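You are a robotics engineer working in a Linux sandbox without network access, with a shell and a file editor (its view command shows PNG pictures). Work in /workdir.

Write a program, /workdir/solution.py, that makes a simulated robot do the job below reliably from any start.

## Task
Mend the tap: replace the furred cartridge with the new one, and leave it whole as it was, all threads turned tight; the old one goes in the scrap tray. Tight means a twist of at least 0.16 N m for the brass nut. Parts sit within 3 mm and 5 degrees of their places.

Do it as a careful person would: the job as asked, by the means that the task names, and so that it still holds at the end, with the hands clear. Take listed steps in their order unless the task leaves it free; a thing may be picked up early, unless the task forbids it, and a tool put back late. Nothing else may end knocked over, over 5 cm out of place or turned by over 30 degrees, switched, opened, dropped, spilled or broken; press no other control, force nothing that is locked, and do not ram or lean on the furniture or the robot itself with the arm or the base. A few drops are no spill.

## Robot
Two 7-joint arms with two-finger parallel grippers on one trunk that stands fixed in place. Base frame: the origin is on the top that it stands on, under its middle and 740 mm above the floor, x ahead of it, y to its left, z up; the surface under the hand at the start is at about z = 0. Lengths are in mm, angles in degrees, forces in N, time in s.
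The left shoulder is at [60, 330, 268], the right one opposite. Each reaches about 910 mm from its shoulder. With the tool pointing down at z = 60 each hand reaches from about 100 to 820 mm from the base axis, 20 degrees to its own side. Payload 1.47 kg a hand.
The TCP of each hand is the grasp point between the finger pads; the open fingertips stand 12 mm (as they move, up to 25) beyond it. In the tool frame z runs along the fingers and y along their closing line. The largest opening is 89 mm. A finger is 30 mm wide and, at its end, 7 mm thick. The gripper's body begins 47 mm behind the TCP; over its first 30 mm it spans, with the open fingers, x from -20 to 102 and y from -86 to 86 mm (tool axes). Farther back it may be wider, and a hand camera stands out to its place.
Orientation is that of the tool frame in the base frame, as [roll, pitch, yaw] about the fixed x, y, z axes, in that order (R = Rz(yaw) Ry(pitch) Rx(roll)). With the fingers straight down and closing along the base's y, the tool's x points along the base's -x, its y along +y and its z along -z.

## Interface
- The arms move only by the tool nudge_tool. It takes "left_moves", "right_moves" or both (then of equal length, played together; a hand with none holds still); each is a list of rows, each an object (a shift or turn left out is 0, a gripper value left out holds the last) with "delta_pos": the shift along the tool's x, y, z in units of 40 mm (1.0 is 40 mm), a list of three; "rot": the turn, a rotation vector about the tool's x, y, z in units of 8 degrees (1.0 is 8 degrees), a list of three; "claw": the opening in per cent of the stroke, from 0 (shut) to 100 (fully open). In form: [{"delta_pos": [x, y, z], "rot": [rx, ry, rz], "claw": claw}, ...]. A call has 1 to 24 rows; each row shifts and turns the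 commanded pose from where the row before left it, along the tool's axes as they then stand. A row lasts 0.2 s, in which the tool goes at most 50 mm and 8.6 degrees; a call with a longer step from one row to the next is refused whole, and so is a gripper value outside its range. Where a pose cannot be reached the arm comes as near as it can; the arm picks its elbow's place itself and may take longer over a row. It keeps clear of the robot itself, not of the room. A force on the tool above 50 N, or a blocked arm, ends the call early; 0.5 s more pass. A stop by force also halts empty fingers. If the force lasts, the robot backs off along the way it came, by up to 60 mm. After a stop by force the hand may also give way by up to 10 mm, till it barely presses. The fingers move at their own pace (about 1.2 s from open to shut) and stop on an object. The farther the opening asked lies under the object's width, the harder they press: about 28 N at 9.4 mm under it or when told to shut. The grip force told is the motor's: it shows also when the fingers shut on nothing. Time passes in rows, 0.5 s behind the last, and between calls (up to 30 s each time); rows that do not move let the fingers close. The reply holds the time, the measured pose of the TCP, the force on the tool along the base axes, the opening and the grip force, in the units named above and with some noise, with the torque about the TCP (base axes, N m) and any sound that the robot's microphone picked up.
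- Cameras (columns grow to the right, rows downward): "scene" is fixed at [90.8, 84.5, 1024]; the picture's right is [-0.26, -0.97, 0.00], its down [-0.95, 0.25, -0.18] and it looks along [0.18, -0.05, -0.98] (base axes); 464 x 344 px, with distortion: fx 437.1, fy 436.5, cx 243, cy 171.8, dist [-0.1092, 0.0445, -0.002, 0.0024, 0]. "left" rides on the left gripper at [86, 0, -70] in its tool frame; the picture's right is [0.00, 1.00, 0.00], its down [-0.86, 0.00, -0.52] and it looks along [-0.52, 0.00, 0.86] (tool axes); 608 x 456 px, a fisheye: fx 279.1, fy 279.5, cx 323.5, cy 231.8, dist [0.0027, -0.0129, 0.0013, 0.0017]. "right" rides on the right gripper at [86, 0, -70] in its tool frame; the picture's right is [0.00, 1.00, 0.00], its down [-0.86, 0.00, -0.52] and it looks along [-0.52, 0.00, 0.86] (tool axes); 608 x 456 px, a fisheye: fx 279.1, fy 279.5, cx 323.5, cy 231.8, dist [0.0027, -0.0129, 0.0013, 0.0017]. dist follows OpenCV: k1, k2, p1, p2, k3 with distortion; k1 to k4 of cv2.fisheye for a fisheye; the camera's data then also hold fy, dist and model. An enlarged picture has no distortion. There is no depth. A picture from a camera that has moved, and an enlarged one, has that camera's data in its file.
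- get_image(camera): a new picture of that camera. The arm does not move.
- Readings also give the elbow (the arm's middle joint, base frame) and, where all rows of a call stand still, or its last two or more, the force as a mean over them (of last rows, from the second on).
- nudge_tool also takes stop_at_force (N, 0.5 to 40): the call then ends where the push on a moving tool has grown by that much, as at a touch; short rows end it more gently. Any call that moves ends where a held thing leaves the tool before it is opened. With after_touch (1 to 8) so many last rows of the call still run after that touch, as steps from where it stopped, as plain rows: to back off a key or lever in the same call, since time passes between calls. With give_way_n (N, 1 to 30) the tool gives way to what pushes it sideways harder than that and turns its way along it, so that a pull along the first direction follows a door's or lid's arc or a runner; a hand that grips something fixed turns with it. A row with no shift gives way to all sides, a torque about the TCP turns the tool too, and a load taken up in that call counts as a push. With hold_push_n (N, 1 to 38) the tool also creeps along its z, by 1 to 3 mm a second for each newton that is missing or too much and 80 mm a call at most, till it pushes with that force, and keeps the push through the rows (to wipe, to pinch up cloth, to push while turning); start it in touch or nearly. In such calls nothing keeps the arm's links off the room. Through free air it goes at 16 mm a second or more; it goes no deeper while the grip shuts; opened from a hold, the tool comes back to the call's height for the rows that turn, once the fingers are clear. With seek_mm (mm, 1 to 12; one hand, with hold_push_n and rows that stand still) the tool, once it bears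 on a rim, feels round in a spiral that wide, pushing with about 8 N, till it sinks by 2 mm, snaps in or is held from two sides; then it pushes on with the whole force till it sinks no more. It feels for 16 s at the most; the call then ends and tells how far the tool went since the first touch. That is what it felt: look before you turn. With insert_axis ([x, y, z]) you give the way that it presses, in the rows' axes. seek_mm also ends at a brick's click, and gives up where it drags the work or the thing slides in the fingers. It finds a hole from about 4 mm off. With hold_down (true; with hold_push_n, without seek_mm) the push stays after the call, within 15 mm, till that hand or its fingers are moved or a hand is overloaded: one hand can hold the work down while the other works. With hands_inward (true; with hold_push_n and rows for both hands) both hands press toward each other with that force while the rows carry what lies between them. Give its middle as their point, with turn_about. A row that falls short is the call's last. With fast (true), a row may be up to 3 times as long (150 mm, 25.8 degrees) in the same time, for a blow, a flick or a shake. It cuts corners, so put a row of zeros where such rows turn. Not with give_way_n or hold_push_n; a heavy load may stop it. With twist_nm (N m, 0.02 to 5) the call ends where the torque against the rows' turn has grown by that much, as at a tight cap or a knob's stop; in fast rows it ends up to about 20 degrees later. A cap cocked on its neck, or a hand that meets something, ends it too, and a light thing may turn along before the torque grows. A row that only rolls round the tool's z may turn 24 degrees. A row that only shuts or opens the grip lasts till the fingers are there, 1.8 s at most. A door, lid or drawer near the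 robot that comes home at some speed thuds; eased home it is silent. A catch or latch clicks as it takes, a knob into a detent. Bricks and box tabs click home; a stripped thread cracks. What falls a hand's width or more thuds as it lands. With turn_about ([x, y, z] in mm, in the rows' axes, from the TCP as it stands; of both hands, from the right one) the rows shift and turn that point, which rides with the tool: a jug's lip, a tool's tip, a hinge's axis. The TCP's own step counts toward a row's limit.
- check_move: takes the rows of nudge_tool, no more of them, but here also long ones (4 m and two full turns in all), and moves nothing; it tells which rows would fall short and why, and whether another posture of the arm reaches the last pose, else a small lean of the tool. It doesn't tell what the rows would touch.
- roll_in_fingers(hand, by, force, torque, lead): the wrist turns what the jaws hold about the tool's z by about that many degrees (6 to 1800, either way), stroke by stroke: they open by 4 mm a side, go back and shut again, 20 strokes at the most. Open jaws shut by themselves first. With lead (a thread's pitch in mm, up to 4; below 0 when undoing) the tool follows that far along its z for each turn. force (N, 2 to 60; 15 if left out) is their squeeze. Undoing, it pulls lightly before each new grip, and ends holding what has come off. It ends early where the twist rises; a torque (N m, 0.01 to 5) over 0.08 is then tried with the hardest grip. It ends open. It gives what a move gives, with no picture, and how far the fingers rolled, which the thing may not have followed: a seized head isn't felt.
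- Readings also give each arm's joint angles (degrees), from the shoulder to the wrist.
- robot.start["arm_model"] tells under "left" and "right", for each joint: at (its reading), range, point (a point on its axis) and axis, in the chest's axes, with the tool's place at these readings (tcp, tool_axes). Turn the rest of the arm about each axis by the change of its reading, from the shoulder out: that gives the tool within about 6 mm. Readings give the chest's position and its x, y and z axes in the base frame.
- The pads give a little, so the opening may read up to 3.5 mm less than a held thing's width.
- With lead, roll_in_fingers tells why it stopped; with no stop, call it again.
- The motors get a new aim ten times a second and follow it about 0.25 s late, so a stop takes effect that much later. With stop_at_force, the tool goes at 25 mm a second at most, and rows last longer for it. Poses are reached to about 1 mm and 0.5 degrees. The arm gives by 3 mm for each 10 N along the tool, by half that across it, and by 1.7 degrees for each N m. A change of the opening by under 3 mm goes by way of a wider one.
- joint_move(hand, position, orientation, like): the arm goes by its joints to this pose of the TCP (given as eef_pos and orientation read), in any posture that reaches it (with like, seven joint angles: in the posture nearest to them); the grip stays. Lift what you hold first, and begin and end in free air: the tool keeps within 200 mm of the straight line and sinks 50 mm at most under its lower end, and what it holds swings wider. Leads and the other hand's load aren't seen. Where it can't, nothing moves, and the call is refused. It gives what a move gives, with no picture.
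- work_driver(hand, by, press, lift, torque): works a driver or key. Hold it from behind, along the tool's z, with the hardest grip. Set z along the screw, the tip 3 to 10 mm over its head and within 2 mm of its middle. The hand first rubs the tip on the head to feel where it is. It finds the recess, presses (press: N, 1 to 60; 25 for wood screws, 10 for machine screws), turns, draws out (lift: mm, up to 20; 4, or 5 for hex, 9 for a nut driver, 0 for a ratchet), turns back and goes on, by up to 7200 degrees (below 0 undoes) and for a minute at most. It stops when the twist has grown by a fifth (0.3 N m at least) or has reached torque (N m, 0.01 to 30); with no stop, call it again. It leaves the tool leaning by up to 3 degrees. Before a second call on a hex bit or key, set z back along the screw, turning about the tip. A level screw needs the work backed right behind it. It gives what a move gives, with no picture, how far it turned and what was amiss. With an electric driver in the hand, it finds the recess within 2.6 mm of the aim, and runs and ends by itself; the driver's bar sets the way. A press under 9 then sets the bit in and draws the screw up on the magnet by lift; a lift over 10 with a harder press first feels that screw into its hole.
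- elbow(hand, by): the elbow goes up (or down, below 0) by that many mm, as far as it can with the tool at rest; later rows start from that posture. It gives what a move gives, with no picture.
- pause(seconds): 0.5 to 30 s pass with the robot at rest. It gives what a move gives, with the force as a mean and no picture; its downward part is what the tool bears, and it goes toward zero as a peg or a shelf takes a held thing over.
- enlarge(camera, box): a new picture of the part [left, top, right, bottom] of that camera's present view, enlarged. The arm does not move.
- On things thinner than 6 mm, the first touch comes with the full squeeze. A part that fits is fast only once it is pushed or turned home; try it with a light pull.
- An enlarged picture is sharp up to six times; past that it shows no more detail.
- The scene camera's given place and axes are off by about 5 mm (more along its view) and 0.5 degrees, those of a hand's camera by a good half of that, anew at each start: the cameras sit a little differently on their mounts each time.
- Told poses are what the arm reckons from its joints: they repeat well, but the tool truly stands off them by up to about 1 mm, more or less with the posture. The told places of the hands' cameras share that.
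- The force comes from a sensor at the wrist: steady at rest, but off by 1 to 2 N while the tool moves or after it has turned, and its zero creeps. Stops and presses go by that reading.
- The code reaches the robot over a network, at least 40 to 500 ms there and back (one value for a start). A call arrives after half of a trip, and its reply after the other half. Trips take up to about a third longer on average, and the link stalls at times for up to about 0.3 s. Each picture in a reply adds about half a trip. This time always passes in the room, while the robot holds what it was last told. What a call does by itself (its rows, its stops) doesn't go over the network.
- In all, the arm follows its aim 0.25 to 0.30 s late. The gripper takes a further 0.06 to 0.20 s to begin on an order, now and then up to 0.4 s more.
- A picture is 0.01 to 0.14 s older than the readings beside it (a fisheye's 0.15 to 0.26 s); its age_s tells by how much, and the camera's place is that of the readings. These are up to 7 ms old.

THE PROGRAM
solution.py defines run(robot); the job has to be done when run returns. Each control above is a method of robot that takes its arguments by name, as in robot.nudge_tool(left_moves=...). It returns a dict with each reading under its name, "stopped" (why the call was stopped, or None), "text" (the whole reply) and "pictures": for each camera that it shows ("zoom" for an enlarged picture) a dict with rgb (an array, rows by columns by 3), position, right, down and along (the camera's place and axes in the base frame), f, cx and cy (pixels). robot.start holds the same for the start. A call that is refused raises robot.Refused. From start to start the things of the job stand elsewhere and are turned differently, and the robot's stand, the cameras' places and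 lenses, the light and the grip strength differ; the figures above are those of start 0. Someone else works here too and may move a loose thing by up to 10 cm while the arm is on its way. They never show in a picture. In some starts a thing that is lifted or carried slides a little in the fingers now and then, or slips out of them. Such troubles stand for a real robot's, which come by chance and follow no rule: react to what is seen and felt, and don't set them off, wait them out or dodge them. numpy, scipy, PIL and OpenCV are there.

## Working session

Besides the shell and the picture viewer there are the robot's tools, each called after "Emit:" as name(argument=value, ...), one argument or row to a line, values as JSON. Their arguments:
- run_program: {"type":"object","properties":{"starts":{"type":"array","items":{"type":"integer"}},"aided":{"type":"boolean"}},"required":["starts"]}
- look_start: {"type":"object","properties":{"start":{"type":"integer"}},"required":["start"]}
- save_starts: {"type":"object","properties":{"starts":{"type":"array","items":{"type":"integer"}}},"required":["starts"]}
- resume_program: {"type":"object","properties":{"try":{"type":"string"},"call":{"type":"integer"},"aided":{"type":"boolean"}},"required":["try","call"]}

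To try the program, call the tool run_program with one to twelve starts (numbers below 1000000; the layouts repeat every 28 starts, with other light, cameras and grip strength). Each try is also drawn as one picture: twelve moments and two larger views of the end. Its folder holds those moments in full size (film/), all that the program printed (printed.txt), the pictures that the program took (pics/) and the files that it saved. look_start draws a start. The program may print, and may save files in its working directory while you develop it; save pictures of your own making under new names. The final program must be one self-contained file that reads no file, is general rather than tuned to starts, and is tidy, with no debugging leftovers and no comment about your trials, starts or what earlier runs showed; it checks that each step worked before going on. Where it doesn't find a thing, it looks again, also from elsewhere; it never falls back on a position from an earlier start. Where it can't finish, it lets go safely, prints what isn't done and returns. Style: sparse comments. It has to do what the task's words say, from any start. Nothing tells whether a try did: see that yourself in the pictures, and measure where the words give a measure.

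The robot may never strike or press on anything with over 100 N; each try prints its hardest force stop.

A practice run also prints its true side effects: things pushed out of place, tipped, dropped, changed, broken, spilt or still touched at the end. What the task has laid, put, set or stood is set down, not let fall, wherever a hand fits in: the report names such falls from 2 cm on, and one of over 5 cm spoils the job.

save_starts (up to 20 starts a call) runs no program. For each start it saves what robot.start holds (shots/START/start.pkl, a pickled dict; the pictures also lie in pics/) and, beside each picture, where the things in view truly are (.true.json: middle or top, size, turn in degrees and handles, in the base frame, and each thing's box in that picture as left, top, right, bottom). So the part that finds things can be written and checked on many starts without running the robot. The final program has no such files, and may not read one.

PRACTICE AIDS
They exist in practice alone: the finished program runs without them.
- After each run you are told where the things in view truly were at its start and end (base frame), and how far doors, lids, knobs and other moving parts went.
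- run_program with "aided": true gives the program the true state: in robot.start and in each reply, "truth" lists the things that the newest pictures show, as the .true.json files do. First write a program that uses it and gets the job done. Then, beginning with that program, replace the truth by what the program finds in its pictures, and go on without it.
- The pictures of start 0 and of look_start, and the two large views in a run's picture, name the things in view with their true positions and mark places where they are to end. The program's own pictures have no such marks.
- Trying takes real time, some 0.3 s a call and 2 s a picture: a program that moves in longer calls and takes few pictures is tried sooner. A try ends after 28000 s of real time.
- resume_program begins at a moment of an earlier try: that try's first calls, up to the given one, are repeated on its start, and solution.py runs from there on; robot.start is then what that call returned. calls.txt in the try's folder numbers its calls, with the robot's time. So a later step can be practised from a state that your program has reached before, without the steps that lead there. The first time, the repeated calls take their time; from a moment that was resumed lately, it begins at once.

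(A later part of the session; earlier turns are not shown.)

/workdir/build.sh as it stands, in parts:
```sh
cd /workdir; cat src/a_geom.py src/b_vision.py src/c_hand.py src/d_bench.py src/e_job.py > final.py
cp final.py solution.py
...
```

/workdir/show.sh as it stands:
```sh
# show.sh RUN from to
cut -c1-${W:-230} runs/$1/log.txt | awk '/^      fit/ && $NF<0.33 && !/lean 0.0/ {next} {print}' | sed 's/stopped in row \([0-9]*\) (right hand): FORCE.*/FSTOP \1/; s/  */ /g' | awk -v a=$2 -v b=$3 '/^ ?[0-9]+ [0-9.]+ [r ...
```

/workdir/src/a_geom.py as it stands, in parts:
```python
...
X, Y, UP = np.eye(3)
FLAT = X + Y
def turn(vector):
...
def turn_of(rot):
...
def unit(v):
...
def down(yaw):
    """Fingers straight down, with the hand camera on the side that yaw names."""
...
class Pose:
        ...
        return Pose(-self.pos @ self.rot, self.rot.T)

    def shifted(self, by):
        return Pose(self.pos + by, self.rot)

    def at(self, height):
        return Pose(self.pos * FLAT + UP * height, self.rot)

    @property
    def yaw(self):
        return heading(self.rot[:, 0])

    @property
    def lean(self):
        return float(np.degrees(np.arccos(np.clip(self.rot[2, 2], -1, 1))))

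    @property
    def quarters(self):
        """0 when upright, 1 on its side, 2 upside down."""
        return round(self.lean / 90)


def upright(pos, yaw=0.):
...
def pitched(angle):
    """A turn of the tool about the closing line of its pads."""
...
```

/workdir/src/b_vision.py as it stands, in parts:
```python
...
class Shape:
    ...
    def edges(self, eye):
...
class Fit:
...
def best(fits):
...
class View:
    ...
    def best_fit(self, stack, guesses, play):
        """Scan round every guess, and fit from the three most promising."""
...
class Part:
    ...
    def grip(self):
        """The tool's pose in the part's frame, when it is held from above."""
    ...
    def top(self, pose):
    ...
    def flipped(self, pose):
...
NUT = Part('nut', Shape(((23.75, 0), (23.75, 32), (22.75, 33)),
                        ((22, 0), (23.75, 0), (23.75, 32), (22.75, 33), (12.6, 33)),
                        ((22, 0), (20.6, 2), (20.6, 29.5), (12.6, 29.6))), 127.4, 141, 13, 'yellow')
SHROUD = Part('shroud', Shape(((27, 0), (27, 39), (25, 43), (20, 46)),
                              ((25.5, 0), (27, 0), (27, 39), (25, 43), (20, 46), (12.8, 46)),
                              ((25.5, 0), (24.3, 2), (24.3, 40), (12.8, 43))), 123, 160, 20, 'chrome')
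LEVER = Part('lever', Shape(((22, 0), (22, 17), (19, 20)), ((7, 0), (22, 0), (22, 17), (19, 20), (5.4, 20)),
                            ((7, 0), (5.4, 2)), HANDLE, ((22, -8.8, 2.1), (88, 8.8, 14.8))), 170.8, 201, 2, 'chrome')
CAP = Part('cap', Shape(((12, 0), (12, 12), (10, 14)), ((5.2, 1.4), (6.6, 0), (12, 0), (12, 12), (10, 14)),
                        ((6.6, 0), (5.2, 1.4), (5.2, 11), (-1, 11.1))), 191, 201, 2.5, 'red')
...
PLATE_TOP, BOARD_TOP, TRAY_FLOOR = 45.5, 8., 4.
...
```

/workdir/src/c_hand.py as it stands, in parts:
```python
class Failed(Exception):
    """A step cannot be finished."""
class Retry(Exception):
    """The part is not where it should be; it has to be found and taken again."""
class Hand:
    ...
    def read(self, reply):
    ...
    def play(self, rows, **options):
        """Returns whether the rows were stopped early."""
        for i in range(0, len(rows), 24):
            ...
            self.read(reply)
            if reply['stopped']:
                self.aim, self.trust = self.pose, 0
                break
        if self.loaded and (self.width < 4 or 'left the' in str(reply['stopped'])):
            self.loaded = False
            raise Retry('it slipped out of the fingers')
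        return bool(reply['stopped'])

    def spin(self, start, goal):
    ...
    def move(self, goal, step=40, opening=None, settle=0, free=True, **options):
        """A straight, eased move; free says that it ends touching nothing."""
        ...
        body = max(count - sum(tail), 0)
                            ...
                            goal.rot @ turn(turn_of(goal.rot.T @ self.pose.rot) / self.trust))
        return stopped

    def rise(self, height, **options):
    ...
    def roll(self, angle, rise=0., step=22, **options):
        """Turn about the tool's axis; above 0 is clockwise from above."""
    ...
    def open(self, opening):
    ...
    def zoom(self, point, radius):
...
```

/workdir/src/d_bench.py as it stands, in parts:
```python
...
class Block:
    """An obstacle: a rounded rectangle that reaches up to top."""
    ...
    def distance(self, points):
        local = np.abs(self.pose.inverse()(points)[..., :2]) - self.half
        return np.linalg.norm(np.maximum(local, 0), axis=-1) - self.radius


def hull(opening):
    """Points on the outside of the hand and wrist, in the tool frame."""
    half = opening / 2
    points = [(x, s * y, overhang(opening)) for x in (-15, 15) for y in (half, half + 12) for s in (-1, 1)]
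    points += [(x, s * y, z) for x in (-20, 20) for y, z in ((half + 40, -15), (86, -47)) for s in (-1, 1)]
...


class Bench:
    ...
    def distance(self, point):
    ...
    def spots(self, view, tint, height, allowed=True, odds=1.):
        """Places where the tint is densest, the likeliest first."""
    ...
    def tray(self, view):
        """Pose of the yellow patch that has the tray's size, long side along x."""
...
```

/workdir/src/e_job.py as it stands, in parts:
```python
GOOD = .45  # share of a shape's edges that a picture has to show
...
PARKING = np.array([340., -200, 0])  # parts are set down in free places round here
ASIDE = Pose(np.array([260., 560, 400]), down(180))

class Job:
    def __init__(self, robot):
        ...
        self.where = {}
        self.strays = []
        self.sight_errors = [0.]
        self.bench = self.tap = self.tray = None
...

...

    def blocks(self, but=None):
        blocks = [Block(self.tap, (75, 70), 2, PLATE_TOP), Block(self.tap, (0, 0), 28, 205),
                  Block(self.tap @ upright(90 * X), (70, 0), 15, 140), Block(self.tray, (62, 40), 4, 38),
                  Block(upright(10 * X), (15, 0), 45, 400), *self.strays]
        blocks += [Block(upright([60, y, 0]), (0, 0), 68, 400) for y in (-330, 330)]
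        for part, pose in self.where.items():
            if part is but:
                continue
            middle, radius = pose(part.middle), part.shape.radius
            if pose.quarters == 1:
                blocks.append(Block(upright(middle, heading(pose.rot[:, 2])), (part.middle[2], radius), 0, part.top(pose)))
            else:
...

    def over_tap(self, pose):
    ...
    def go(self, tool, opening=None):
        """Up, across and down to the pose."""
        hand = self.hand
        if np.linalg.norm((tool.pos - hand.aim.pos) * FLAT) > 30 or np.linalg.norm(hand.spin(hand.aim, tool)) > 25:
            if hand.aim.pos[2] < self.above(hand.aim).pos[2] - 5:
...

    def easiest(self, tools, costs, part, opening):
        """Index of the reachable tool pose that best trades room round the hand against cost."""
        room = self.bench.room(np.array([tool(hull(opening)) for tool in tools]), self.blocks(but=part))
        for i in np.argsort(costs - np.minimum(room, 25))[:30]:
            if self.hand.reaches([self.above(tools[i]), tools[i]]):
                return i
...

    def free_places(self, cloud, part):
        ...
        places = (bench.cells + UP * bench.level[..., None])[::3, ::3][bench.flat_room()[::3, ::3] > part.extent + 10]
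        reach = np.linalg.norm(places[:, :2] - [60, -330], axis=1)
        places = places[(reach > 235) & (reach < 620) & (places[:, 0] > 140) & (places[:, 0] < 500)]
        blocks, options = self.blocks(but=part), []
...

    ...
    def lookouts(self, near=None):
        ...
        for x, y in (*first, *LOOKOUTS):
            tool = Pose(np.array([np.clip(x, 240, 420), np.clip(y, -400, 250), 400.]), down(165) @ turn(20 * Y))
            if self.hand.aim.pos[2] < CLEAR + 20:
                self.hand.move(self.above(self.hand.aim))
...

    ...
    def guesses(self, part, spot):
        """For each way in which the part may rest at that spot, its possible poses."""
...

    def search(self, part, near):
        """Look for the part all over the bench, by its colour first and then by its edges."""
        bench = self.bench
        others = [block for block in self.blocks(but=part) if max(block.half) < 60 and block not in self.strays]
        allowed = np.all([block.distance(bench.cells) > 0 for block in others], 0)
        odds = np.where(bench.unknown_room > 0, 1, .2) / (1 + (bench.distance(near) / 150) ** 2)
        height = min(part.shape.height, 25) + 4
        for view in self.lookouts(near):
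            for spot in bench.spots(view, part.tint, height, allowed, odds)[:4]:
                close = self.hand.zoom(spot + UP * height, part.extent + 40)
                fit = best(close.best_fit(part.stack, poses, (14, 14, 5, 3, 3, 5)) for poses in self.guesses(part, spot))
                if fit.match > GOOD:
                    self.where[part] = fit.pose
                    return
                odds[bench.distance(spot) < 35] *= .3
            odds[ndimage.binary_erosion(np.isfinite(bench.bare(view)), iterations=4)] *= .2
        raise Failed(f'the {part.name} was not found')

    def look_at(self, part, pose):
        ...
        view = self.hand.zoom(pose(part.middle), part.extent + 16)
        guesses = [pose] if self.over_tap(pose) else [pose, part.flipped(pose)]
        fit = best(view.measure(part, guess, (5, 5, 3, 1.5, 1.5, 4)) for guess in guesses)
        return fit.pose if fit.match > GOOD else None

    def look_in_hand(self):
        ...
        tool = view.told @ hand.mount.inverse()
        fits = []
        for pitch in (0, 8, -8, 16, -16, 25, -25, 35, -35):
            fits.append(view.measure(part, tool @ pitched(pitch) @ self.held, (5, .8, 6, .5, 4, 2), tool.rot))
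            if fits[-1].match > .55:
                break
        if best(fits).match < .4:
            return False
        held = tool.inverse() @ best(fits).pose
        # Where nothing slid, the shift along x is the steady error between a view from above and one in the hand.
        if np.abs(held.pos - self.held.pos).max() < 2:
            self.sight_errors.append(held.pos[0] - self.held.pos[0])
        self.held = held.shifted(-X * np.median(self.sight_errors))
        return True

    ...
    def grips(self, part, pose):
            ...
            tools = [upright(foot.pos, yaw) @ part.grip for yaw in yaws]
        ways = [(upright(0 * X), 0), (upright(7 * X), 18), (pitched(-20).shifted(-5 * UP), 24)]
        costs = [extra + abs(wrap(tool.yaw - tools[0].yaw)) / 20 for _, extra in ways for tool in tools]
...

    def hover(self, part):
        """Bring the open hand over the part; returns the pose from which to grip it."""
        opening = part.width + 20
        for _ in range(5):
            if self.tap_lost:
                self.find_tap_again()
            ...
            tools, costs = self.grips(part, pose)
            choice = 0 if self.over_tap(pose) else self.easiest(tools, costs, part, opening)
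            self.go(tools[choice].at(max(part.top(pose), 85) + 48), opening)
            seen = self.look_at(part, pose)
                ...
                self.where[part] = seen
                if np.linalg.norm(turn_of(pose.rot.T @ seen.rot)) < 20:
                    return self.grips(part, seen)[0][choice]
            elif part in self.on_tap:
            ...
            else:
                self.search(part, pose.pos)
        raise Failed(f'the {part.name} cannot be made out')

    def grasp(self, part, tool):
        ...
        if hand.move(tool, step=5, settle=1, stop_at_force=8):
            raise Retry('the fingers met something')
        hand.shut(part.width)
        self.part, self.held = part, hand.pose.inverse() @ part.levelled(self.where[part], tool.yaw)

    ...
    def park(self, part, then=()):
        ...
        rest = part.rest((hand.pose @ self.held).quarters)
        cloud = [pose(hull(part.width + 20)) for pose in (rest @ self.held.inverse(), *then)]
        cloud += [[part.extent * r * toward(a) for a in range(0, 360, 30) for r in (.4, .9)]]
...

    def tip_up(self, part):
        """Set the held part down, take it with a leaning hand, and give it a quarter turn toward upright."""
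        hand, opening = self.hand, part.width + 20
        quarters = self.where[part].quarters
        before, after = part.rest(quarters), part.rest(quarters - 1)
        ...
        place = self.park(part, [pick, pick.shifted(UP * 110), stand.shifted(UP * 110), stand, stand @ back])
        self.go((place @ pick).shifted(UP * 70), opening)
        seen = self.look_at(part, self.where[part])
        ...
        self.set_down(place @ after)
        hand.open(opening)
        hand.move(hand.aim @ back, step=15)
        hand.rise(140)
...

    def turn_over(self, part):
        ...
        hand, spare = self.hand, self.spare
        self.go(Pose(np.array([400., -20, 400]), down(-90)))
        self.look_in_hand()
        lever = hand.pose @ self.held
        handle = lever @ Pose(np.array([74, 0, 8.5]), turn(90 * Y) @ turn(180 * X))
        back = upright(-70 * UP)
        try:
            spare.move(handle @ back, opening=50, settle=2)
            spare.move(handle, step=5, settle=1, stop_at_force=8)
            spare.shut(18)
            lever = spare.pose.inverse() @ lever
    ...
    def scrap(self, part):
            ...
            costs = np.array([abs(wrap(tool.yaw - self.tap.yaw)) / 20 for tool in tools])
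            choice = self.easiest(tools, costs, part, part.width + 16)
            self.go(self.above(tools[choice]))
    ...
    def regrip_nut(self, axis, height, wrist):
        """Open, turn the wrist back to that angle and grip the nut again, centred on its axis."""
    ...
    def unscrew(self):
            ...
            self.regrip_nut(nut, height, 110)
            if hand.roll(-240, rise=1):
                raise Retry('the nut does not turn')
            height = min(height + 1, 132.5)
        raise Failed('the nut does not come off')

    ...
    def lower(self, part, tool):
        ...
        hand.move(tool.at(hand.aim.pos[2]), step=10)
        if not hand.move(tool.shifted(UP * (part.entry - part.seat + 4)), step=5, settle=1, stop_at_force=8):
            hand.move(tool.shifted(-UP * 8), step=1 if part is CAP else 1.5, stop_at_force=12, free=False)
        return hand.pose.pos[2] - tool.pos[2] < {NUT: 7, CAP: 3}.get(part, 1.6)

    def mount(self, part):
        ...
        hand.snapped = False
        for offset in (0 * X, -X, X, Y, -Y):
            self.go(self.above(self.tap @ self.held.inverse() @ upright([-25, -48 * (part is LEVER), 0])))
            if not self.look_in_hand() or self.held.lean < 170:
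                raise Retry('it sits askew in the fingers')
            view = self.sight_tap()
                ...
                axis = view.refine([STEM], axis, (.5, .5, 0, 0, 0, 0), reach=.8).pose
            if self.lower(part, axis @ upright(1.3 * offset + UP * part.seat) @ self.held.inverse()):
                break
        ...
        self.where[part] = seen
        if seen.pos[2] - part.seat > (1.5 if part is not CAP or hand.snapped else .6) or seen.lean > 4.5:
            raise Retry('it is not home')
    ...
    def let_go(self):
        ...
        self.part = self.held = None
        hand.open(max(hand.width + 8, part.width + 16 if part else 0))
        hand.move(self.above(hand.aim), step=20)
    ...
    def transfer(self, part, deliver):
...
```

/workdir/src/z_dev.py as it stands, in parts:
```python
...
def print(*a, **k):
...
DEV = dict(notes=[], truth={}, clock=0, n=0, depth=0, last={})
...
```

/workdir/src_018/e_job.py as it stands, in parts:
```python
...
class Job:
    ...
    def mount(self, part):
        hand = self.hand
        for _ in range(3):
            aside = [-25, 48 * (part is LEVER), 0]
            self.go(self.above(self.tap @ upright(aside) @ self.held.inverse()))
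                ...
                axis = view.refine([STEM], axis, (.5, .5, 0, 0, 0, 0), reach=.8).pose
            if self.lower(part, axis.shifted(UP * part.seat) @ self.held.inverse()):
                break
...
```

```bash
cd /workdir && cp -r src src_021 && python3 - <<'E'
def sub(p, pairs):
    s=open(p).read()
    for a,b in pairs:
        assert s.count(a)==1,(p,a,s.count(a)); s=s.replace(a,b)
    open(p,'w').write(s)
sub('src/c_hand.py',[
('''            if reply['stopped']:
                self.aim, self.trust = self.pose, 0
                break
''','''            stopped = bool(reply['stopped']) or 'out of reach' in reply['text']
            if stopped:
                self.aim, self.trust = self.pose, 0
                break
'''),
("        return bool(reply['stopped'])\n","        return stopped\n"),
])
sub('src/d_bench.py',[
("        return np.linalg.norm(np.maximum(local, 0), axis=-1) - self.radius\n",
 "        return np.linalg.norm(np.maximum(local, 0), axis=-1) + np.minimum(local.max(-1), 0) - self.radius\n"),
("""for x in (-15, 15) for y in (half, half + 12) for s in (-1, 1)]""","""for x in range(-15, 16, 6) for y in (half, half + 5, half + 10) for s in (-1, 1)]"""),
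])
sub('src/b_vision.py',[
('''    @property
    def middle(self):
''','''    @property
    def opening(self):
        return self.width + 16

    @property
    def middle(self):
''')])
sub('src/e_job.py',[
("        self.strays = []\n","        self.strays, self.bumps = [], []\n"),
('''    def blocks(self, but=None):
        blocks = [Block(self.tap, (75, 70), 2, PLATE_TOP), Block(self.tap, (0, 0), 28, 205),
                  Block(self.tap @ upright(90 * X), (70, 0), 15, 140), Block(self.tray, (62, 40), 4, 38),
                  Block(upright(10 * X), (15, 0), 45, 400), *self.strays]
        blocks += [Block(upright([60, y, 0]), (0, 0), 68, 400) for y in (-330, 330)]
        for part, pose in self.where.items():
''','''    def blocks(self, but=None):
        tap = [Block(self.tap, (75, 70), 2, PLATE_TOP), Block(self.tap @ upright(90 * X), (70, 0), 15, 140)]
        walls = [Block(self.tray @ upright(side * middle), half, 4, self.tray.pos[2] + 30)
                 for middle, half in ((40 * Y, (62, 0)), (62 * X, (0, 40))) for side in (-1, 1)]
        stand = [Block(upright(10 * X), (15, 0), 45, 400), *(Block(upright([60, y, 0]), (0, 0), 68, 400) for y in (-330, 330))]
        return [*tap, *walls, *stand, *self.strays, *self.part_blocks(but)]

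    def part_blocks(self, but):
        blocks = [Block(self.tap, (0, 0), 28, 205)]
        for part, pose in self.where.items():
'''),
('''        for i in np.argsort(costs - np.minimum(room, 25))[:30]:
''','''        bumped = np.array([sum(tool.near(bump, 5, 20) for bump in self.bumps) for tool in tools])
        for i in np.argsort(costs + 60 * bumped + 10 * np.maximum(5 - room, 0) - np.minimum(room, 25))[:40]:
'''),
("        reach = np.linalg.norm(places[:, :2] - [60, -330], axis=1)\n","        reach = np.linalg.norm((places - SHOULDER) * FLAT, axis=1)\n"),
("ASIDE = Pose(","SHOULDER = np.array([60., -330, 0])\nASIDE = Pose("),
('''            tool = Pose(np.array([np.clip(x, 240, 420), np.clip(y, -400, 250), 400.]), down(165) @ turn(20 * Y))
''','''            arm = np.array([np.clip(x, 240, 420), max(y, -400), 0]) - SHOULDER
            tool = Pose(SHOULDER + arm * min(1, 550 / np.linalg.norm(arm)) + UP * 400, down(165) @ turn(20 * Y))
'''),
('''    def search(self, part, near):
        """Look for the part all over the bench, by its colour first and then by its edges."""
        bench = self.bench
        others = [block for block in self.blocks(but=part) if max(block.half) < 60 and block not in self.strays]
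        allowed = np.all([block.distance(bench.cells) > 0 for block in others], 0)
''','''    def search(self, part, near, misses=()):
        """Look for the part all over the bench, by its colour first and then by its edges."""
        bench = self.bench
        allowed = np.all([block.distance(bench.cells) > 0 for block in self.part_blocks(part)], 0)
'''),
('''            for spot in bench.spots(view, part.tint, height, allowed, odds)[:4]:
                close = self.hand.zoom(spot + UP * height, part.extent + 40)
                fit = best(close.best_fit(part.stack, poses, (14, 14, 5, 3, 3, 5)) for poses in self.guesses(part, spot))
                if fit.match > GOOD:
                    self.where[part] = fit.pose
                    return
                odds[bench.distance(spot) < 35] *= .3
''','''            fits = []
            for spot in bench.spots(view, part.tint, height, allowed, odds)[:4]:
                close = self.hand.zoom(spot + UP * height, part.extent + 40)
                fit = best(close.best_fit(part.stack, poses, (14, 14, 5, 3, 3, 5)) for poses in self.guesses(part, spot))
                doubt = sum(np.linalg.norm(fit.pose(part.core) - miss(part.core)) < 12 for miss in misses)
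                fits.append(Fit(fit.pose, fit.match * .6 ** doubt))
                odds[bench.distance(spot) < 35] *= .3
                if fits[-1].match > (.5 if part is LEVER else .65):
                    break
            if fits and best(fits).match > GOOD:
                self.where[part] = best(fits).pose
                return
'''),
("        guesses = [pose] if self.over_tap(pose) else [pose, part.flipped(pose)]\n",
 "        guesses = [pose, pose.at(part.entry - 4) if self.over_tap(pose) else part.flipped(pose)]\n"),
("ways = [(upright(0 * X), 0), (upright(7 * X), 18), (pitched(-20).shifted(-5 * UP), 24)]",
 "ways = [(upright(0 * X), 0), (upright(8 * X), 18), (upright(-8 * X), 22), (pitched(-20).shifted(-5 * UP), 26)]"),
('''        opening = part.width + 20
        for _ in range(5):
''','''        misses = []
        for _ in range(6):
'''),
("self.easiest(tools, costs, part, opening)\n            self.go(tools[choice].at(max(part.top(pose), 85) + 48), opening)",
 "self.easiest(tools, costs, part)\n            self.go(tools[choice].at(max(part.top(pose), 85) + 48), part.opening)"),
("    def easiest(self, tools, costs, part, opening):","    def easiest(self, tools, costs, part):"),
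("tool(hull(opening)) for tool in tools","tool(hull(part.opening)) for tool in tools"),
("self.easiest(tools, costs, part, part.width + 16)","self.easiest(tools, costs, part)"),
("                if np.linalg.norm(turn_of(pose.rot.T @ seen.rot)) < 20:\n","                if seen.near(pose, 20, 20):\n"),
("                self.search(part, pose.pos)\n        raise Failed(f'the {part.name} cannot be made out')",
 "                misses.append(pose)\n                self.search(part, pose.pos, misses)\n        raise Failed(f'the {part.name} cannot be made out')"),
("            raise Retry('the fingers met something')\n","            self.bumps.append(tool)\n            raise Retry('the fingers met something')\n"),
("pose(hull(part.width + 20))","pose(hull(part.opening))"),
("        hand, opening = self.hand, part.width + 20\n","        hand = self.hand\n"),
("self.go((place @ pick).shifted(UP * 70), opening)","self.go((place @ pick).shifted(UP * 70), part.opening)"),
("        hand.open(opening)\n        hand.move(hand.aim @ back","        hand.move(hand.aim @ back"),
("part.width + 16 if part else 0","part.opening if part else 0"),
('''        self.go(Pose(np.array([400., -20, 400]), down(-90)))
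''','''        self.go(Pose(np.array([370., -40, 370]), down(-90)))
'''),
("turn(90 * Y) @ turn(180 * X))","turn(-90 * Y))"),
('''            spare.move(handle @ back, opening=50, settle=2)
            spare.move(handle, step=5, settle=1, stop_at_force=8)
''','''            if spare.move(handle @ back, opening=50, settle=2) or spare.move(handle, step=5, settle=1, stop_at_force=8):
                raise Retry('the other hand did not get there')
'''),
('''            if hand.roll(-240, rise=1):
                raise Retry('the nut does not turn')
            height = min(height + 1, 132.5)
''','''            if not hand.roll(-240, rise=1, **({'step': 10, 'twist_nm': .2} if height > 130 else {})):
                height = min(height + 1, 132.5)
                continue
            # A nut that has caught on the first thread comes free only after it has been turned in a little.
            self.regrip_nut(nut, height, -60)
            hand.roll(160, rise=-.7, step=10, twist_nm=.14)
'''),
('''        if not hand.move(tool.shifted(UP * (part.entry - part.seat + 4)), step=5, settle=1, stop_at_force=8):
            hand.move(tool.shifted(-UP * 8), step=1 if part is CAP else 1.5, stop_at_force=12, free=False)
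        return hand.pose.pos[2] - tool.pos[2] < {NUT: 7, CAP: 3}.get(part, 1.6)
''','''        if hand.move(tool.shifted(UP * (part.entry - part.seat + 4)), step=5, settle=1, stop_at_force=8):
            return False
        for _ in range(4):
            hand.move(tool.shifted(-UP * 8), step=1 if part is CAP else 1.5, stop_at_force=12, free=False)
            if hand.pose.pos[2] - tool.pos[2] < (7 if part is NUT else 3.5):
                return True
            # It bears on a chamfer, whose sideways push points to the middle.
            caught, force = hand.pose, hand.force
            hand.rise(-3, step=1, settle=2, free=False)
            tool = caught.at(tool.pos[2]).shifted(1.2 * unit((hand.force - force) * FLAT))
            hand.move(tool.at(caught.pos[2] + 2), step=1.5, free=False)
        return False
'''),
("        for offset in (0 * X, -X, X, Y, -Y):\n","        for _ in range(3):\n"),
("self.held.lean < 170:\n                raise Retry('it sits askew in the fingers')",
 "self.held.lean < 170 or self.held.pos[2] < part.grip.pos[2] - 2:\n                raise Retry('it has shifted in the fingers')"),
("axis @ upright(1.3 * offset + UP * part.seat) @","axis.shifted(UP * part.seat) @"),
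("(1.5 if part is not CAP or hand.snapped else .6)","(.7 if part is CAP else 1.5)"),
])
sub('src/a_geom.py',[('''    @property
    def yaw(self):''','''    def near(self, other, mm, degrees):
        return np.linalg.norm(self.pos - other.pos) < mm and np.linalg.norm(turn_of(self.rot.T @ other.rot)) < degrees

    @property
    def yaw(self):''')])
E
cat > src/z_flip.py <<'E'
# dev: pretend that a part is upside down, so that it really gets turned over; then recover
PLAN = {(321, 179): CAP, (337, 124): SHROUD, (345, 150): NUT, (369, 139): LEVER}
_steps, _look, _init = Job.steps, Job.look_at, Job.__init__
def _ini(s, robot):
    _init(s, robot); t = [t for t in robot.start['truth'] if t['name'] == 'mixer tap' and 'centre' in t][0]['centre']
    DEV['flip'] = next((p for k, p in PLAN.items() if np.hypot(k[0] - t[0], k[1] - t[1]) < 3), None)
Job.__init__ = _ini
def _lk(s, part, pose):
    if not DEV.get('pretend'): return _look(s, part, pose)
    r = _look(s, part, part.flipped(pose)); return r and part.flipped(r)
Job.look_at = _lk
_lih = Job.look_in_hand
def _lh(s):
    if not DEV.get('pretend'): return _lih(s)
    s.held = s.part.flipped(s.held); r = _lih(s); s.held = s.part.flipped(s.held); return r
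Job.look_in_hand = _lh
def _st(s):
    for name, f in _steps(s):
        yield name, f
        part = DEV['flip']
        if part and name == 'take off the ' + part.name:
            def pretend():
                print('!! pretend'); DEV['pretend'] = True; s.where[part] = part.flipped(s.where[part])
                s.transfer(part, s.park)
                DEV['pretend'] = False; s.where[part] = part.flipped(s.where[part]); print('!! for real')
                s.transfer(part, s.park)
            yield 'flip', pretend
            return
Job.steps = _st
E
sh build.sh z_dev.py z_flip.py; rm -f log.txt
```

```text
1338 solution.py
```

Emit:
run_program(
  starts=[56,60,62,68,59,67,69],
  aided=true,
)

```text
start 56: the program ran to its end; ended at 504 s after 228 calls; force stops 0; side effects: none; picture: runs/025_start56/film.png
truly, at the start (base frame, mm): mixer tap middle [321.0, 179.0, 72.0], turned -96.0 degrees; new cartridge middle [377.0, -71.0, 50.0], turned 25.0 degrees; chrome shroud middle [316.0, 131.0, 146.0], turned -96.0 degrees; tap lever middle [320.0, 165.0, 181.0], turned -96.0 degrees; lever cap middle [316.0, 131.0, 198.0], turned -96.0 degrees; scrap tray top [267.0, -156.0, 12.0], turned 79.0 degrees; mixer tap leaflet middle [612.0, 118.0, 133.0], turned -91.0 degrees; scrap tray middle [267.0, -156.0, 22.0], turned 79.0 degrees; blue work board middle [343.0, 94.0, 4.0], turned -89.0 degrees
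truly, at the end (base frame, mm): mixer tap middle [321.0, 179.0, 72.0], turned -96.0 degrees; new cartridge middle [377.0, -71.0, 50.0], turned 25.0 degrees; chrome shroud middle [316.0, 131.0, 146.0], turned -96.0 degrees; tap lever middle [319.0, 165.0, 180.0], turned -96.0 degrees; lever cap middle [385.0, -227.0, 7.0], turned 73.0 degrees; scrap tray top [267.0, -156.0, 12.0], turned 79.0 degrees; scrap tray middle [267.0, -156.0, 22.0], turned 79.0 degrees; blue work board middle [343.0, 94.0, 4.0], turned -89.0 degrees; mixer tap leaflet middle [612.0, 118.0, 133.0], turned -91.0 degrees
39 !! pretend
123 !! for real
135 cap: it slipped out of the fingers; trying again
END 228 504.2

start 60: the program ran to its end; ended at 564 s after 273 calls; force stops 0; side effects: none; picture: runs/025_start60/film.png
truly, at the start (base frame, mm): mixer tap middle [337.0, 124.0, 72.0], turned -71.0 degrees; new cartridge middle [150.0, -64.0, 17.0], turned 93.0 degrees; chrome shroud middle [353.0, 79.0, 146.0], turned -71.0 degrees; tap lever middle [342.0, 111.0, 181.0], turned -71.0 degrees; lever cap middle [353.0, 79.0, 198.0], turned -71.0 degrees; scrap tray top [385.0, -133.0, 12.0], turned -86.0 degrees; scrap tray middle [385.0, -133.0, 22.0], turned -86.0 degrees; blue work board middle [334.0, 84.0, 4.0], turned -86.0 degrees; mixer tap leaflet middle [615.0, 80.0, 133.0], turned -90.0 degrees
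truly, at the end (base frame, mm): mixer tap middle [337.0, 124.0, 72.0], turned -71.0 degrees; new cartridge middle [150.0, -64.0, 17.0], turned 93.0 degrees; chrome shroud middle [312.0, -311.0, 23.0], turned 35.0 degrees; tap lever middle [432.0, -262.0, 10.0], turned -71.0 degrees; brass nut middle [353.0, 79.0, 144.0], turned -71.0 degrees; lever cap middle [337.0, -238.0, 7.0], turned -89.0 degrees; furred cartridge middle [353.0, 79.0, 159.0], turned -71.0 degrees; scrap tray top [385.0, -133.0, 12.0], turned -86.0 degrees; scrap tray middle [385.0, -133.0, 22.0], turned -86.0 degrees; blue work board middle [334.0, 84.0, 4.0], turned -86.0 degrees
76 !! pretend
115 !! moved chrome shroud [305.0, -323.0, 27.0] [299.0, -423.0, 27.0] 90
116 shroud: the fingers did not close on it; trying again
188 !! for real
END 273 563.9

start 62: the program ran to its end; ended at 760 s after 353 calls; force stops 0; side effects: none; picture: runs/025_start62/film.png
truly, at the start (base frame, mm): mixer tap middle [345.0, 150.0, 72.0], turned -88.0 degrees; new cartridge middle [394.0, -85.0, 50.0], turned 176.0 degrees; chrome shroud middle [347.0, 103.0, 146.0], turned -88.0 degrees; tap lever middle [345.0, 137.0, 181.0], turned -88.0 degrees; lever cap middle [347.0, 103.0, 198.0], turned -88.0 degrees; scrap tray top [297.0, -164.0, 12.0], turned 1.0 degrees; scrap tray middle [297.0, -164.0, 22.0], turned 1.0 degrees; blue work board middle [346.0, 50.0, 4.0], turned -91.0 degrees; mixer tap leaflet middle [613.0, 54.0, 133.0], turned -90.0 degrees
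truly, at the end (base frame, mm): mixer tap middle [345.0, 151.0, 72.0], turned -88.0 degrees; new cartridge middle [394.0, -85.0, 50.0], turned 176.0 degrees; chrome shroud middle [312.0, -360.0, 23.0], turned -88.0 degrees; tap lever middle [431.0, -297.0, 10.0], turned -87.0 degrees; brass nut middle [718.0, -278.0, 24.0], turned -27.0 degrees; lever cap middle [335.0, -287.0, 7.0], turned -88.0 degrees; furred cartridge middle [348.0, 103.0, 159.0], turned -88.0 degrees; scrap tray top [297.0, -164.0, 12.0], turned 1.0 degrees; blue work board middle [347.0, 50.0, 4.0], turned -91.0 degrees; mixer tap leaflet middle [613.0, 54.0, 133.0], turned -90.0 degrees
122 !! pretend
134 nut: it slipped out of the fingers; trying again
228 !! for real
235 nut: it slipped out of the fingers; trying again
257 nut: it slipped out of the fingers; trying again
312 nut: it slipped out of the fingers; trying again
334 nut: the hand did not get there; trying again
338 nut: the hand did not get there; trying again
342 nut: the hand did not get there; trying again
346 nut: the hand did not get there; trying again
350 nut: the hand did not get there; trying again
350 Stopped: the nut cannot be handled. Not done: flip
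END 353 759.5

start 68: the program ran to its end; ended at 727 s after 322 calls; force stops 0; side effects: none; picture: runs/025_start68/film.png
truly, at the start (base frame, mm): mixer tap middle [369.0, 139.0, 72.0], turned -93.0 degrees; new cartridge middle [212.0, -55.0, 50.0], turned -37.0 degrees; chrome shroud middle [367.0, 92.0, 146.0], turned -93.0 degrees; tap lever middle [369.0, 126.0, 181.0], turned -93.0 degrees; lever cap middle [367.0, 92.0, 198.0], turned -93.0 degrees; scrap tray top [405.0, -78.0, 12.0], turned 43.0 degrees; scrap tray middle [405.0, -78.0, 22.0], turned 43.0 degrees; mixer tap leaflet middle [615.0, 30.0, 133.0], turned -90.0 degrees; blue work board middle [338.0, 35.0, 4.0], turned -93.0 degrees
truly, at the end (base frame, mm): mixer tap middle [369.0, 139.0, 72.0], turned -93.0 degrees; new cartridge middle [212.0, -55.0, 50.0], turned -37.0 degrees; chrome shroud middle [367.0, 92.0, 146.0], turned -93.0 degrees; tap lever middle [337.0, -313.0, 10.0], turned 88.0 degrees; lever cap middle [335.0, -204.0, 15.0], turned -93.0 degrees; furred cartridge middle [367.0, 92.0, 159.0], turned -93.0 degrees; scrap tray top [405.0, -78.0, 12.0], turned 43.0 degrees; scrap tray middle [405.0, -78.0, 22.0], turned 43.0 degrees
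58 !! pretend
75 lever: the other hand did not get there; trying again
104 lever: the other hand did not get there; trying again
133 lever: the other hand did not get there; trying again
162 lever: the other hand did not get there; trying again
191 lever: the other hand did not get there; trying again
220 lever: the other hand did not get there; trying again
249 lever: the other hand did not get there; trying again
278 lever: the other hand did not get there; trying again
307 lever: the other hand did not get there; trying again
307 Stopped: the lever cannot be handled. Not done: flip
END 322 726.5

start 59: the program ran to its end; ended at 580 s after 273 calls; force stops 0; side effects: none; picture: runs/025_start59/film.png
truly, at the start (base frame, mm): mixer tap middle [294.0, 254.0, 72.0], turned -71.0 degrees; new cartridge middle [197.0, -41.0, 50.0], turned 105.0 degrees; chrome shroud middle [309.0, 209.0, 146.0], turned -71.0 degrees; tap lever middle [298.0, 241.0, 181.0], turned -71.0 degrees; lever cap middle [309.0, 209.0, 198.0], turned -71.0 degrees; scrap tray top [329.0, 30.0, 12.0], turned -86.0 degrees
truly, at the end (base frame, mm): mixer tap middle [294.0, 254.0, 72.0], turned -71.0 degrees; new cartridge middle [310.0, 210.0, 159.0], turned 105.0 degrees; chrome shroud middle [310.0, 210.0, 146.0], turned -62.0 degrees; tap lever middle [299.0, 242.0, 181.0], turned -71.0 degrees; lever cap middle [310.0, 209.0, 198.0], turned -63.0 degrees; furred cartridge middle [327.0, 31.0, 54.0], turned -86.0 degrees; scrap tray top [329.0, 30.0, 12.0], turned -86.0 degrees; blue work board middle [312.0, 195.0, 4.0], turned -92.0 degrees; mixer tap leaflet middle [563.0, 272.0, 133.0], turned -90.0 degrees; scrap tray middle [329.0, 30.0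, 22.0], turned -86.0 degrees

END 273 580.1

start 67: the program ran to its end; ended at 547 s after 273 calls; force stops 0; side effects: none; picture: runs/025_start67/film.png
truly, at the start (base frame, mm): mixer tap middle [258.0, 91.0, 72.0], turned -76.0 degrees; new cartridge middle [205.0, -220.0, 50.0], turned -48.0 degrees; chrome shroud middle [269.0, 45.0, 146.0], turned -76.0 degrees; tap lever middle [261.0, 78.0, 181.0], turned -76.0 degrees; lever cap middle [269.0, 45.0, 198.0], turned -76.0 degrees; scrap tray top [351.0, -188.0, 12.0], turned -84.0 degrees; scrap tray middle [351.0, -188.0, 22.0], turned -84.0 degrees; mixer tap leaflet middle [565.0, 30.0, 133.0], turned -90.0 degrees; blue work board middle [295.0, 28.0, 4.0], turned -84.0 degrees
truly, at the end (base frame, mm): mixer tap middle [258.0, 91.0, 72.0], turned -76.0 degrees; new cartridge middle [269.0, 46.0, 159.0], turned -45.0 degrees; chrome shroud middle [269.0, 46.0, 146.0], turned -85.0 degrees; tap lever middle [261.0, 79.0, 181.0], turned -75.0 degrees; lever cap middle [269.0, 45.0, 198.0], turned 116.0 degrees; furred cartridge middle [352.0, -188.0, 54.0], turned -83.0 degrees; scrap tray top [351.0, -188.0, 12.0], turned -84.0 degrees; blue work board middle [295.0, 28.0, 4.0], turned -84.0 degrees; mixer tap leaflet middle [565.0, 30.0, 133.0], turned -90.0 degrees; scrap tray middle [351.0, -188.0, 22.0], turned -84.0 degrees

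END 273 547.3

start 69: the program ran to its end; ended at 585 s after 282 calls; force stops 0; side effects: none; picture: runs/025_start69/film.png
truly, at the start (base frame, mm): mixer tap middle [298.0, 117.0, 72.0], turned -87.0 degrees; new cartridge middle [354.0, -79.0, 50.0], turned 59.0 degrees; chrome shroud middle [301.0, 69.0, 146.0], turned -87.0 degrees; tap lever middle [299.0, 103.0, 181.0], turned -87.0 degrees; lever cap middle [301.0, 69.0, 198.0], turned -87.0 degrees; scrap tray top [237.0, -117.0, 12.0], turned 100.0 degrees; scrap tray middle [237.0, -117.0, 22.0], turned 100.0 degrees; mixer tap leaflet middle [562.0, 66.0, 133.0], turned -91.0 degrees; blue work board middle [286.0, 35.0, 4.0], turned -84.0 degrees
truly, at the end (base frame, mm): mixer tap middle [297.0, 117.0, 72.0], turned -87.0 degrees; new cartridge middle [299.0, 69.0, 159.0], turned 1.0 degrees; chrome shroud middle [299.0, 69.0, 146.0], turned -88.0 degrees; tap lever middle [297.0, 103.0, 180.0], turned -87.0 degrees; lever cap middle [299.0, 70.0, 200.0], turned -30.0 degrees; furred cartridge middle [236.0, -116.0, 54.0], turned -74.0 degrees; scrap tray top [237.0, -117.0, 12.0], turned 100.0 degrees; blue work board middle [285.0, 35.0, 4.0], turned -84.0 degrees; mixer tap leaflet middle [562.0, 66.0, 133.0], turned -91.0 degrees; scrap tray middle [237.0, -117.0, 22.0], turned 100.0 degrees

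END 282 585.1
```

```bash
cd /workdir; sh show.sh 025_start69 262 282 | cut -c1-200; sh show.sh 025_start68 66 78 | cut -c1-330
```

```text
262 543.2 r [ 312.8 -203.3 246.4] e [ 0.53 -0.26 1.4 ] yaw 75.1 lean 0.1 F [ 0. -0.4 -0.1] M [ 0.07 0.02 -0.03] w 40.5 J7 -51 
263 548.7 r [ 312.3 -203.3 133.6] e [ 0.03 -0.26 0.6 ] yaw 75.1 lean 0.2 F [ 0.2 -0.2 0.2] M [0.03 0.04 0. ] w 40.5 J7 -51 
264 549.5 r [ 312.2 -203.3 133.4] e [-0.07 -0.26 0.4 ] yaw 75.1 lean 0.2 F [0. 0. 0.1] M [0. 0. 0.] w 40.5 J7 -51 
 fit n=265 pos [ 310.5 -203.02 7.03] lean 0.0 yaw 119.9 match 0.96
 fit n=265 pos [ 310.5 -203.03 18.94] lean 180.0 yaw 119.9 match 0.50
 SEEN cap [ 310.5 -203.01 14.03] yaw 119.9 lean 0.0 true [311.0, -204.0, 15.0] yaw -46.0 tilt 0 @550
## take cap cpu 22
266 550.8 r [ 310.7 -202.6 133.4] e [0.2 0.42 0.27] yaw 75.1 lean 0.2 F [ 0. 0.3 -0.1] M [-0.03 -0.01 -0.02] w 40.5 J7 -51 
267 555.6 r [ 310.6 -203.2 35.3] e [ 0.1 -0.18 0.47] yaw 75.1 lean 0.2 F [0. 0. 0.] M [ 0. -0.01 0. ] w 40.5 J7 -50 
268 557.0 r [ 310.6 -203.2 35.3] e [ 0.07 -0.13 0.35] yaw 75.1 lean 0.2 F [-0.1 -0.2 0.5] M [ 0.02 -0.02 0. ] w 23.6 J7 -50 
269 560.0 r [ 310.9 -203.3 253.8] e [ 0.37 -0.23 0.53] yaw 75.1 lean 0.2 F [-0.1 0.1 -0.1] M [-0.02 -0.01 0.01] w 23.6 J7 -50 
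## mount cap cpu 22
270 562.9 r [299.2 44.7 253.3] e [-0.17 0.32 0.03] yaw 92.3 lean 0.4 F [-0.2 -0.2 0. ] M [ 0.01 -0.05 0.03] w 23.6 J7 -36 
 fit n=271 pos [298.95 43.87 224.19] lean 0.0 yaw 92.1 match 0.72
 HELD cap True [-0.02 0.28 28.75] [-0.11 0.07 0.1 ] true [300.0, 44.0, 233.0] yaw -30.0 tilt 0 @563
 fit n=272 pos [298.04 69.67 -0.39] lean 0.0 yaw 92.4 match 0.41
 TAP [298.04 69.67 -0. ] 92.5
273 565.3 r [298. 70.3 252.9] e [ 0.1 0.42 -0.37] yaw 92.6 lean 0.0 F [-0.1 -0.3 -0.1] M [ 0.03 -0.04 0.01] w 23.6 J7 -34 
274 566.9 r [298.9 70. 233.6] e [ 1. 0.12 -0.15] yaw 92.7 lean 0.0 F [-0.2 0.1 -0.1] M [-0.02 -0.03 0. ] w 23.6 J7 -33 
275 571.9 r [299.1 70.3 216.4] e [1.2 0.42 4.65] yaw 92.7 lean 0.1 F [-0.5 -3.6 9.2] M [-0.15 0.12 0.01] w 23.6 J7 -33 
 LOWER cap True [ 1.2 0.42 -3.35]
276 576.5 r [299.3 70.8 216.4] e [ 1.4 0.92 14.65] yaw 92.6 lean 0.1 F [ -4.5 -11.2 25.9] M [-0.34 0.28 0.02] w 23.6 J7 -33 
277 578.6 r [299.2 70.3 216.5] e [ 1.3 0.42 14.75] yaw 92.6 lean 0.0 F [-0.1 0. -0.1] M [ 0. -0.02 0. ] w 40.1 J7 -33 
278 580.6 r [298.6 69.9 252. ] e [0.7 0.02 0. ] yaw 92.7 lean 0.0 F [0.1 0.2 0. ] M [-0.02 0.03 0. ] w 40.1 J7 -34 
 fit n=279 pos [298.52 69.93 191.47] lean 0.1 yaw 92.5 match 0.80
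 fit n=279 pos [298.52 69.93 191.47] lean 0.1 yaw 92.5 match 0.80
 SEEN cap [298.53 69.95 198.47] yaw 92.5 lean 0.1 true [299.0, 70.0, 200.0] yaw -30.0 tilt 0 @581
## align_lever cpu 23
280 582.7 r [297.9 69.7 238.6] e [-0.14 0.03 -0.2 ] yaw 92.6 lean 0.1 F [ 0. 0. -0.1] M [ 0. -0.01 0.01] w 60.0 J7 -33 
 fit n=281 pos [298.2 69.79 170.71] lean 1.9 yaw 92.7 match 0.52
 SEEN lever [296.61 103.07 179.61] yaw 92.7 lean 1.9 true [297.0, 103.0, 180.0] yaw -87.0 tilt 2 @583
282 585.1 r [298.6 70.2 329. ] e [0.6 0.52 0.25] yaw 92.7 lean 0.0 F [ 0. -0.1 0. ] M [0.02 0. 0. ] w 60.0 J7 -34 
 66 135.9 r [ 335.9 -344.8 132.4] e [ 0.8 0.11 -0.4 ] yaw -92.4 lean 0.2 F [-0.1 0. 0.1] M [ 0. -0.01 0. ] w 60.5 J7 98 
 67 141.2 r [ 335. -344.9 24.9] e [-0.1 0.01 -0.34] yaw -92.4 lean 0.2 F [-0.1 0.2 -0.1] M [-0.03 -0.02 0. ] w 60.5 J7 94 
 68 143.2 r [ 335.1 -344.9 25. ] e [ 0.02 0.01 -0.15] yaw -92.4 lean 0.3 F [0.2 0. 0.1] M [ 0.01 0.02 -0.01] w 44.1 J7 94 
 69 146.3 r [ 335.3 -345.4 249.6] e [ 0.22 -0.49 -0.7 ] yaw -92.4 lean 0.2 F [ 0.3 0.2 -1.4] M [-0.04 0.04 0. ] w 44.1 J7 98 
## turn_over lever cpu 11
 70 149.6 r [369.6 -39.7 369.2] e [-0.4 0.3 -0.8] yaw -89.8 lean 0.1 F [ 0. -0.2 -1.3] M [ 0.02 0. -0.01] w 44.1 J7 130 
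 fit n=71 pos [370.14 -39.72 344.28] lean 0.0 yaw 90.5 match 0.63
 HELD lever True [ 0.49 0.21 25.31] [ 0.18 -0.25 179.69] true [370.0, -6.0, 354.0] yaw -90.0 tilt 0 @150
 72 152.9 l [327.6 275.9 373.9] e [-40.46 172.07 18.8 ] yaw 149.1 lean 58.7 F [-0.1 0. -0.2] M [-0.01 -0.02 0. ] w 49.9 J7 -175 left hand out of reach, approached as far as the arm can: row 10 (row 10: joint 2, 7 at its end 
 73 153.8 l [327.7 276.4 373.7] e [ 0.1 0.5 -0.2] yaw 149.3 lean 58.9 F [-0.1 0.2 0.1] M [ 0.01 0. -0.02] w 49.9 J7 -175 
 74 156.3 l [306.2 331.4 411.6] e [ 0.94 -0.01 1.38] yaw 149.4 lean 58.5 F [ 0.2 -0.1 0.1] M [ 0.04 0.02 -0.03] w 49.9 J7 -175 
 75 159.4 l [260.7 560.2 397.5] e [ 0.7 0.2 -2.5] yaw 179.5 lean 0.7 F [-0.1 -0.1 0.3] M [ 0.02 -0.02 0. ] w 49.9 J7 -162 
lever: the other hand did not get there; trying again
## let_go cpu 12
 76 160.3 r [369.6 -39.7 369.2] e [-0.3 0.22 -0.6 ] yaw -89.8 lean 0.1 F [-0.3 0. -1. ] M [-0.01 -0.05 0. ] w 44.1 J7 130 
## park lever cpu 12
 78 167.0 r [ 207.1 -273.6 250.2] e [-0.06 -0.07 -0.11] yaw 87.1 lean 0.2 F [-0.1 -0.2 -1.3] M [0.05 0. 0. ] w 44.1 J7 -34 
```

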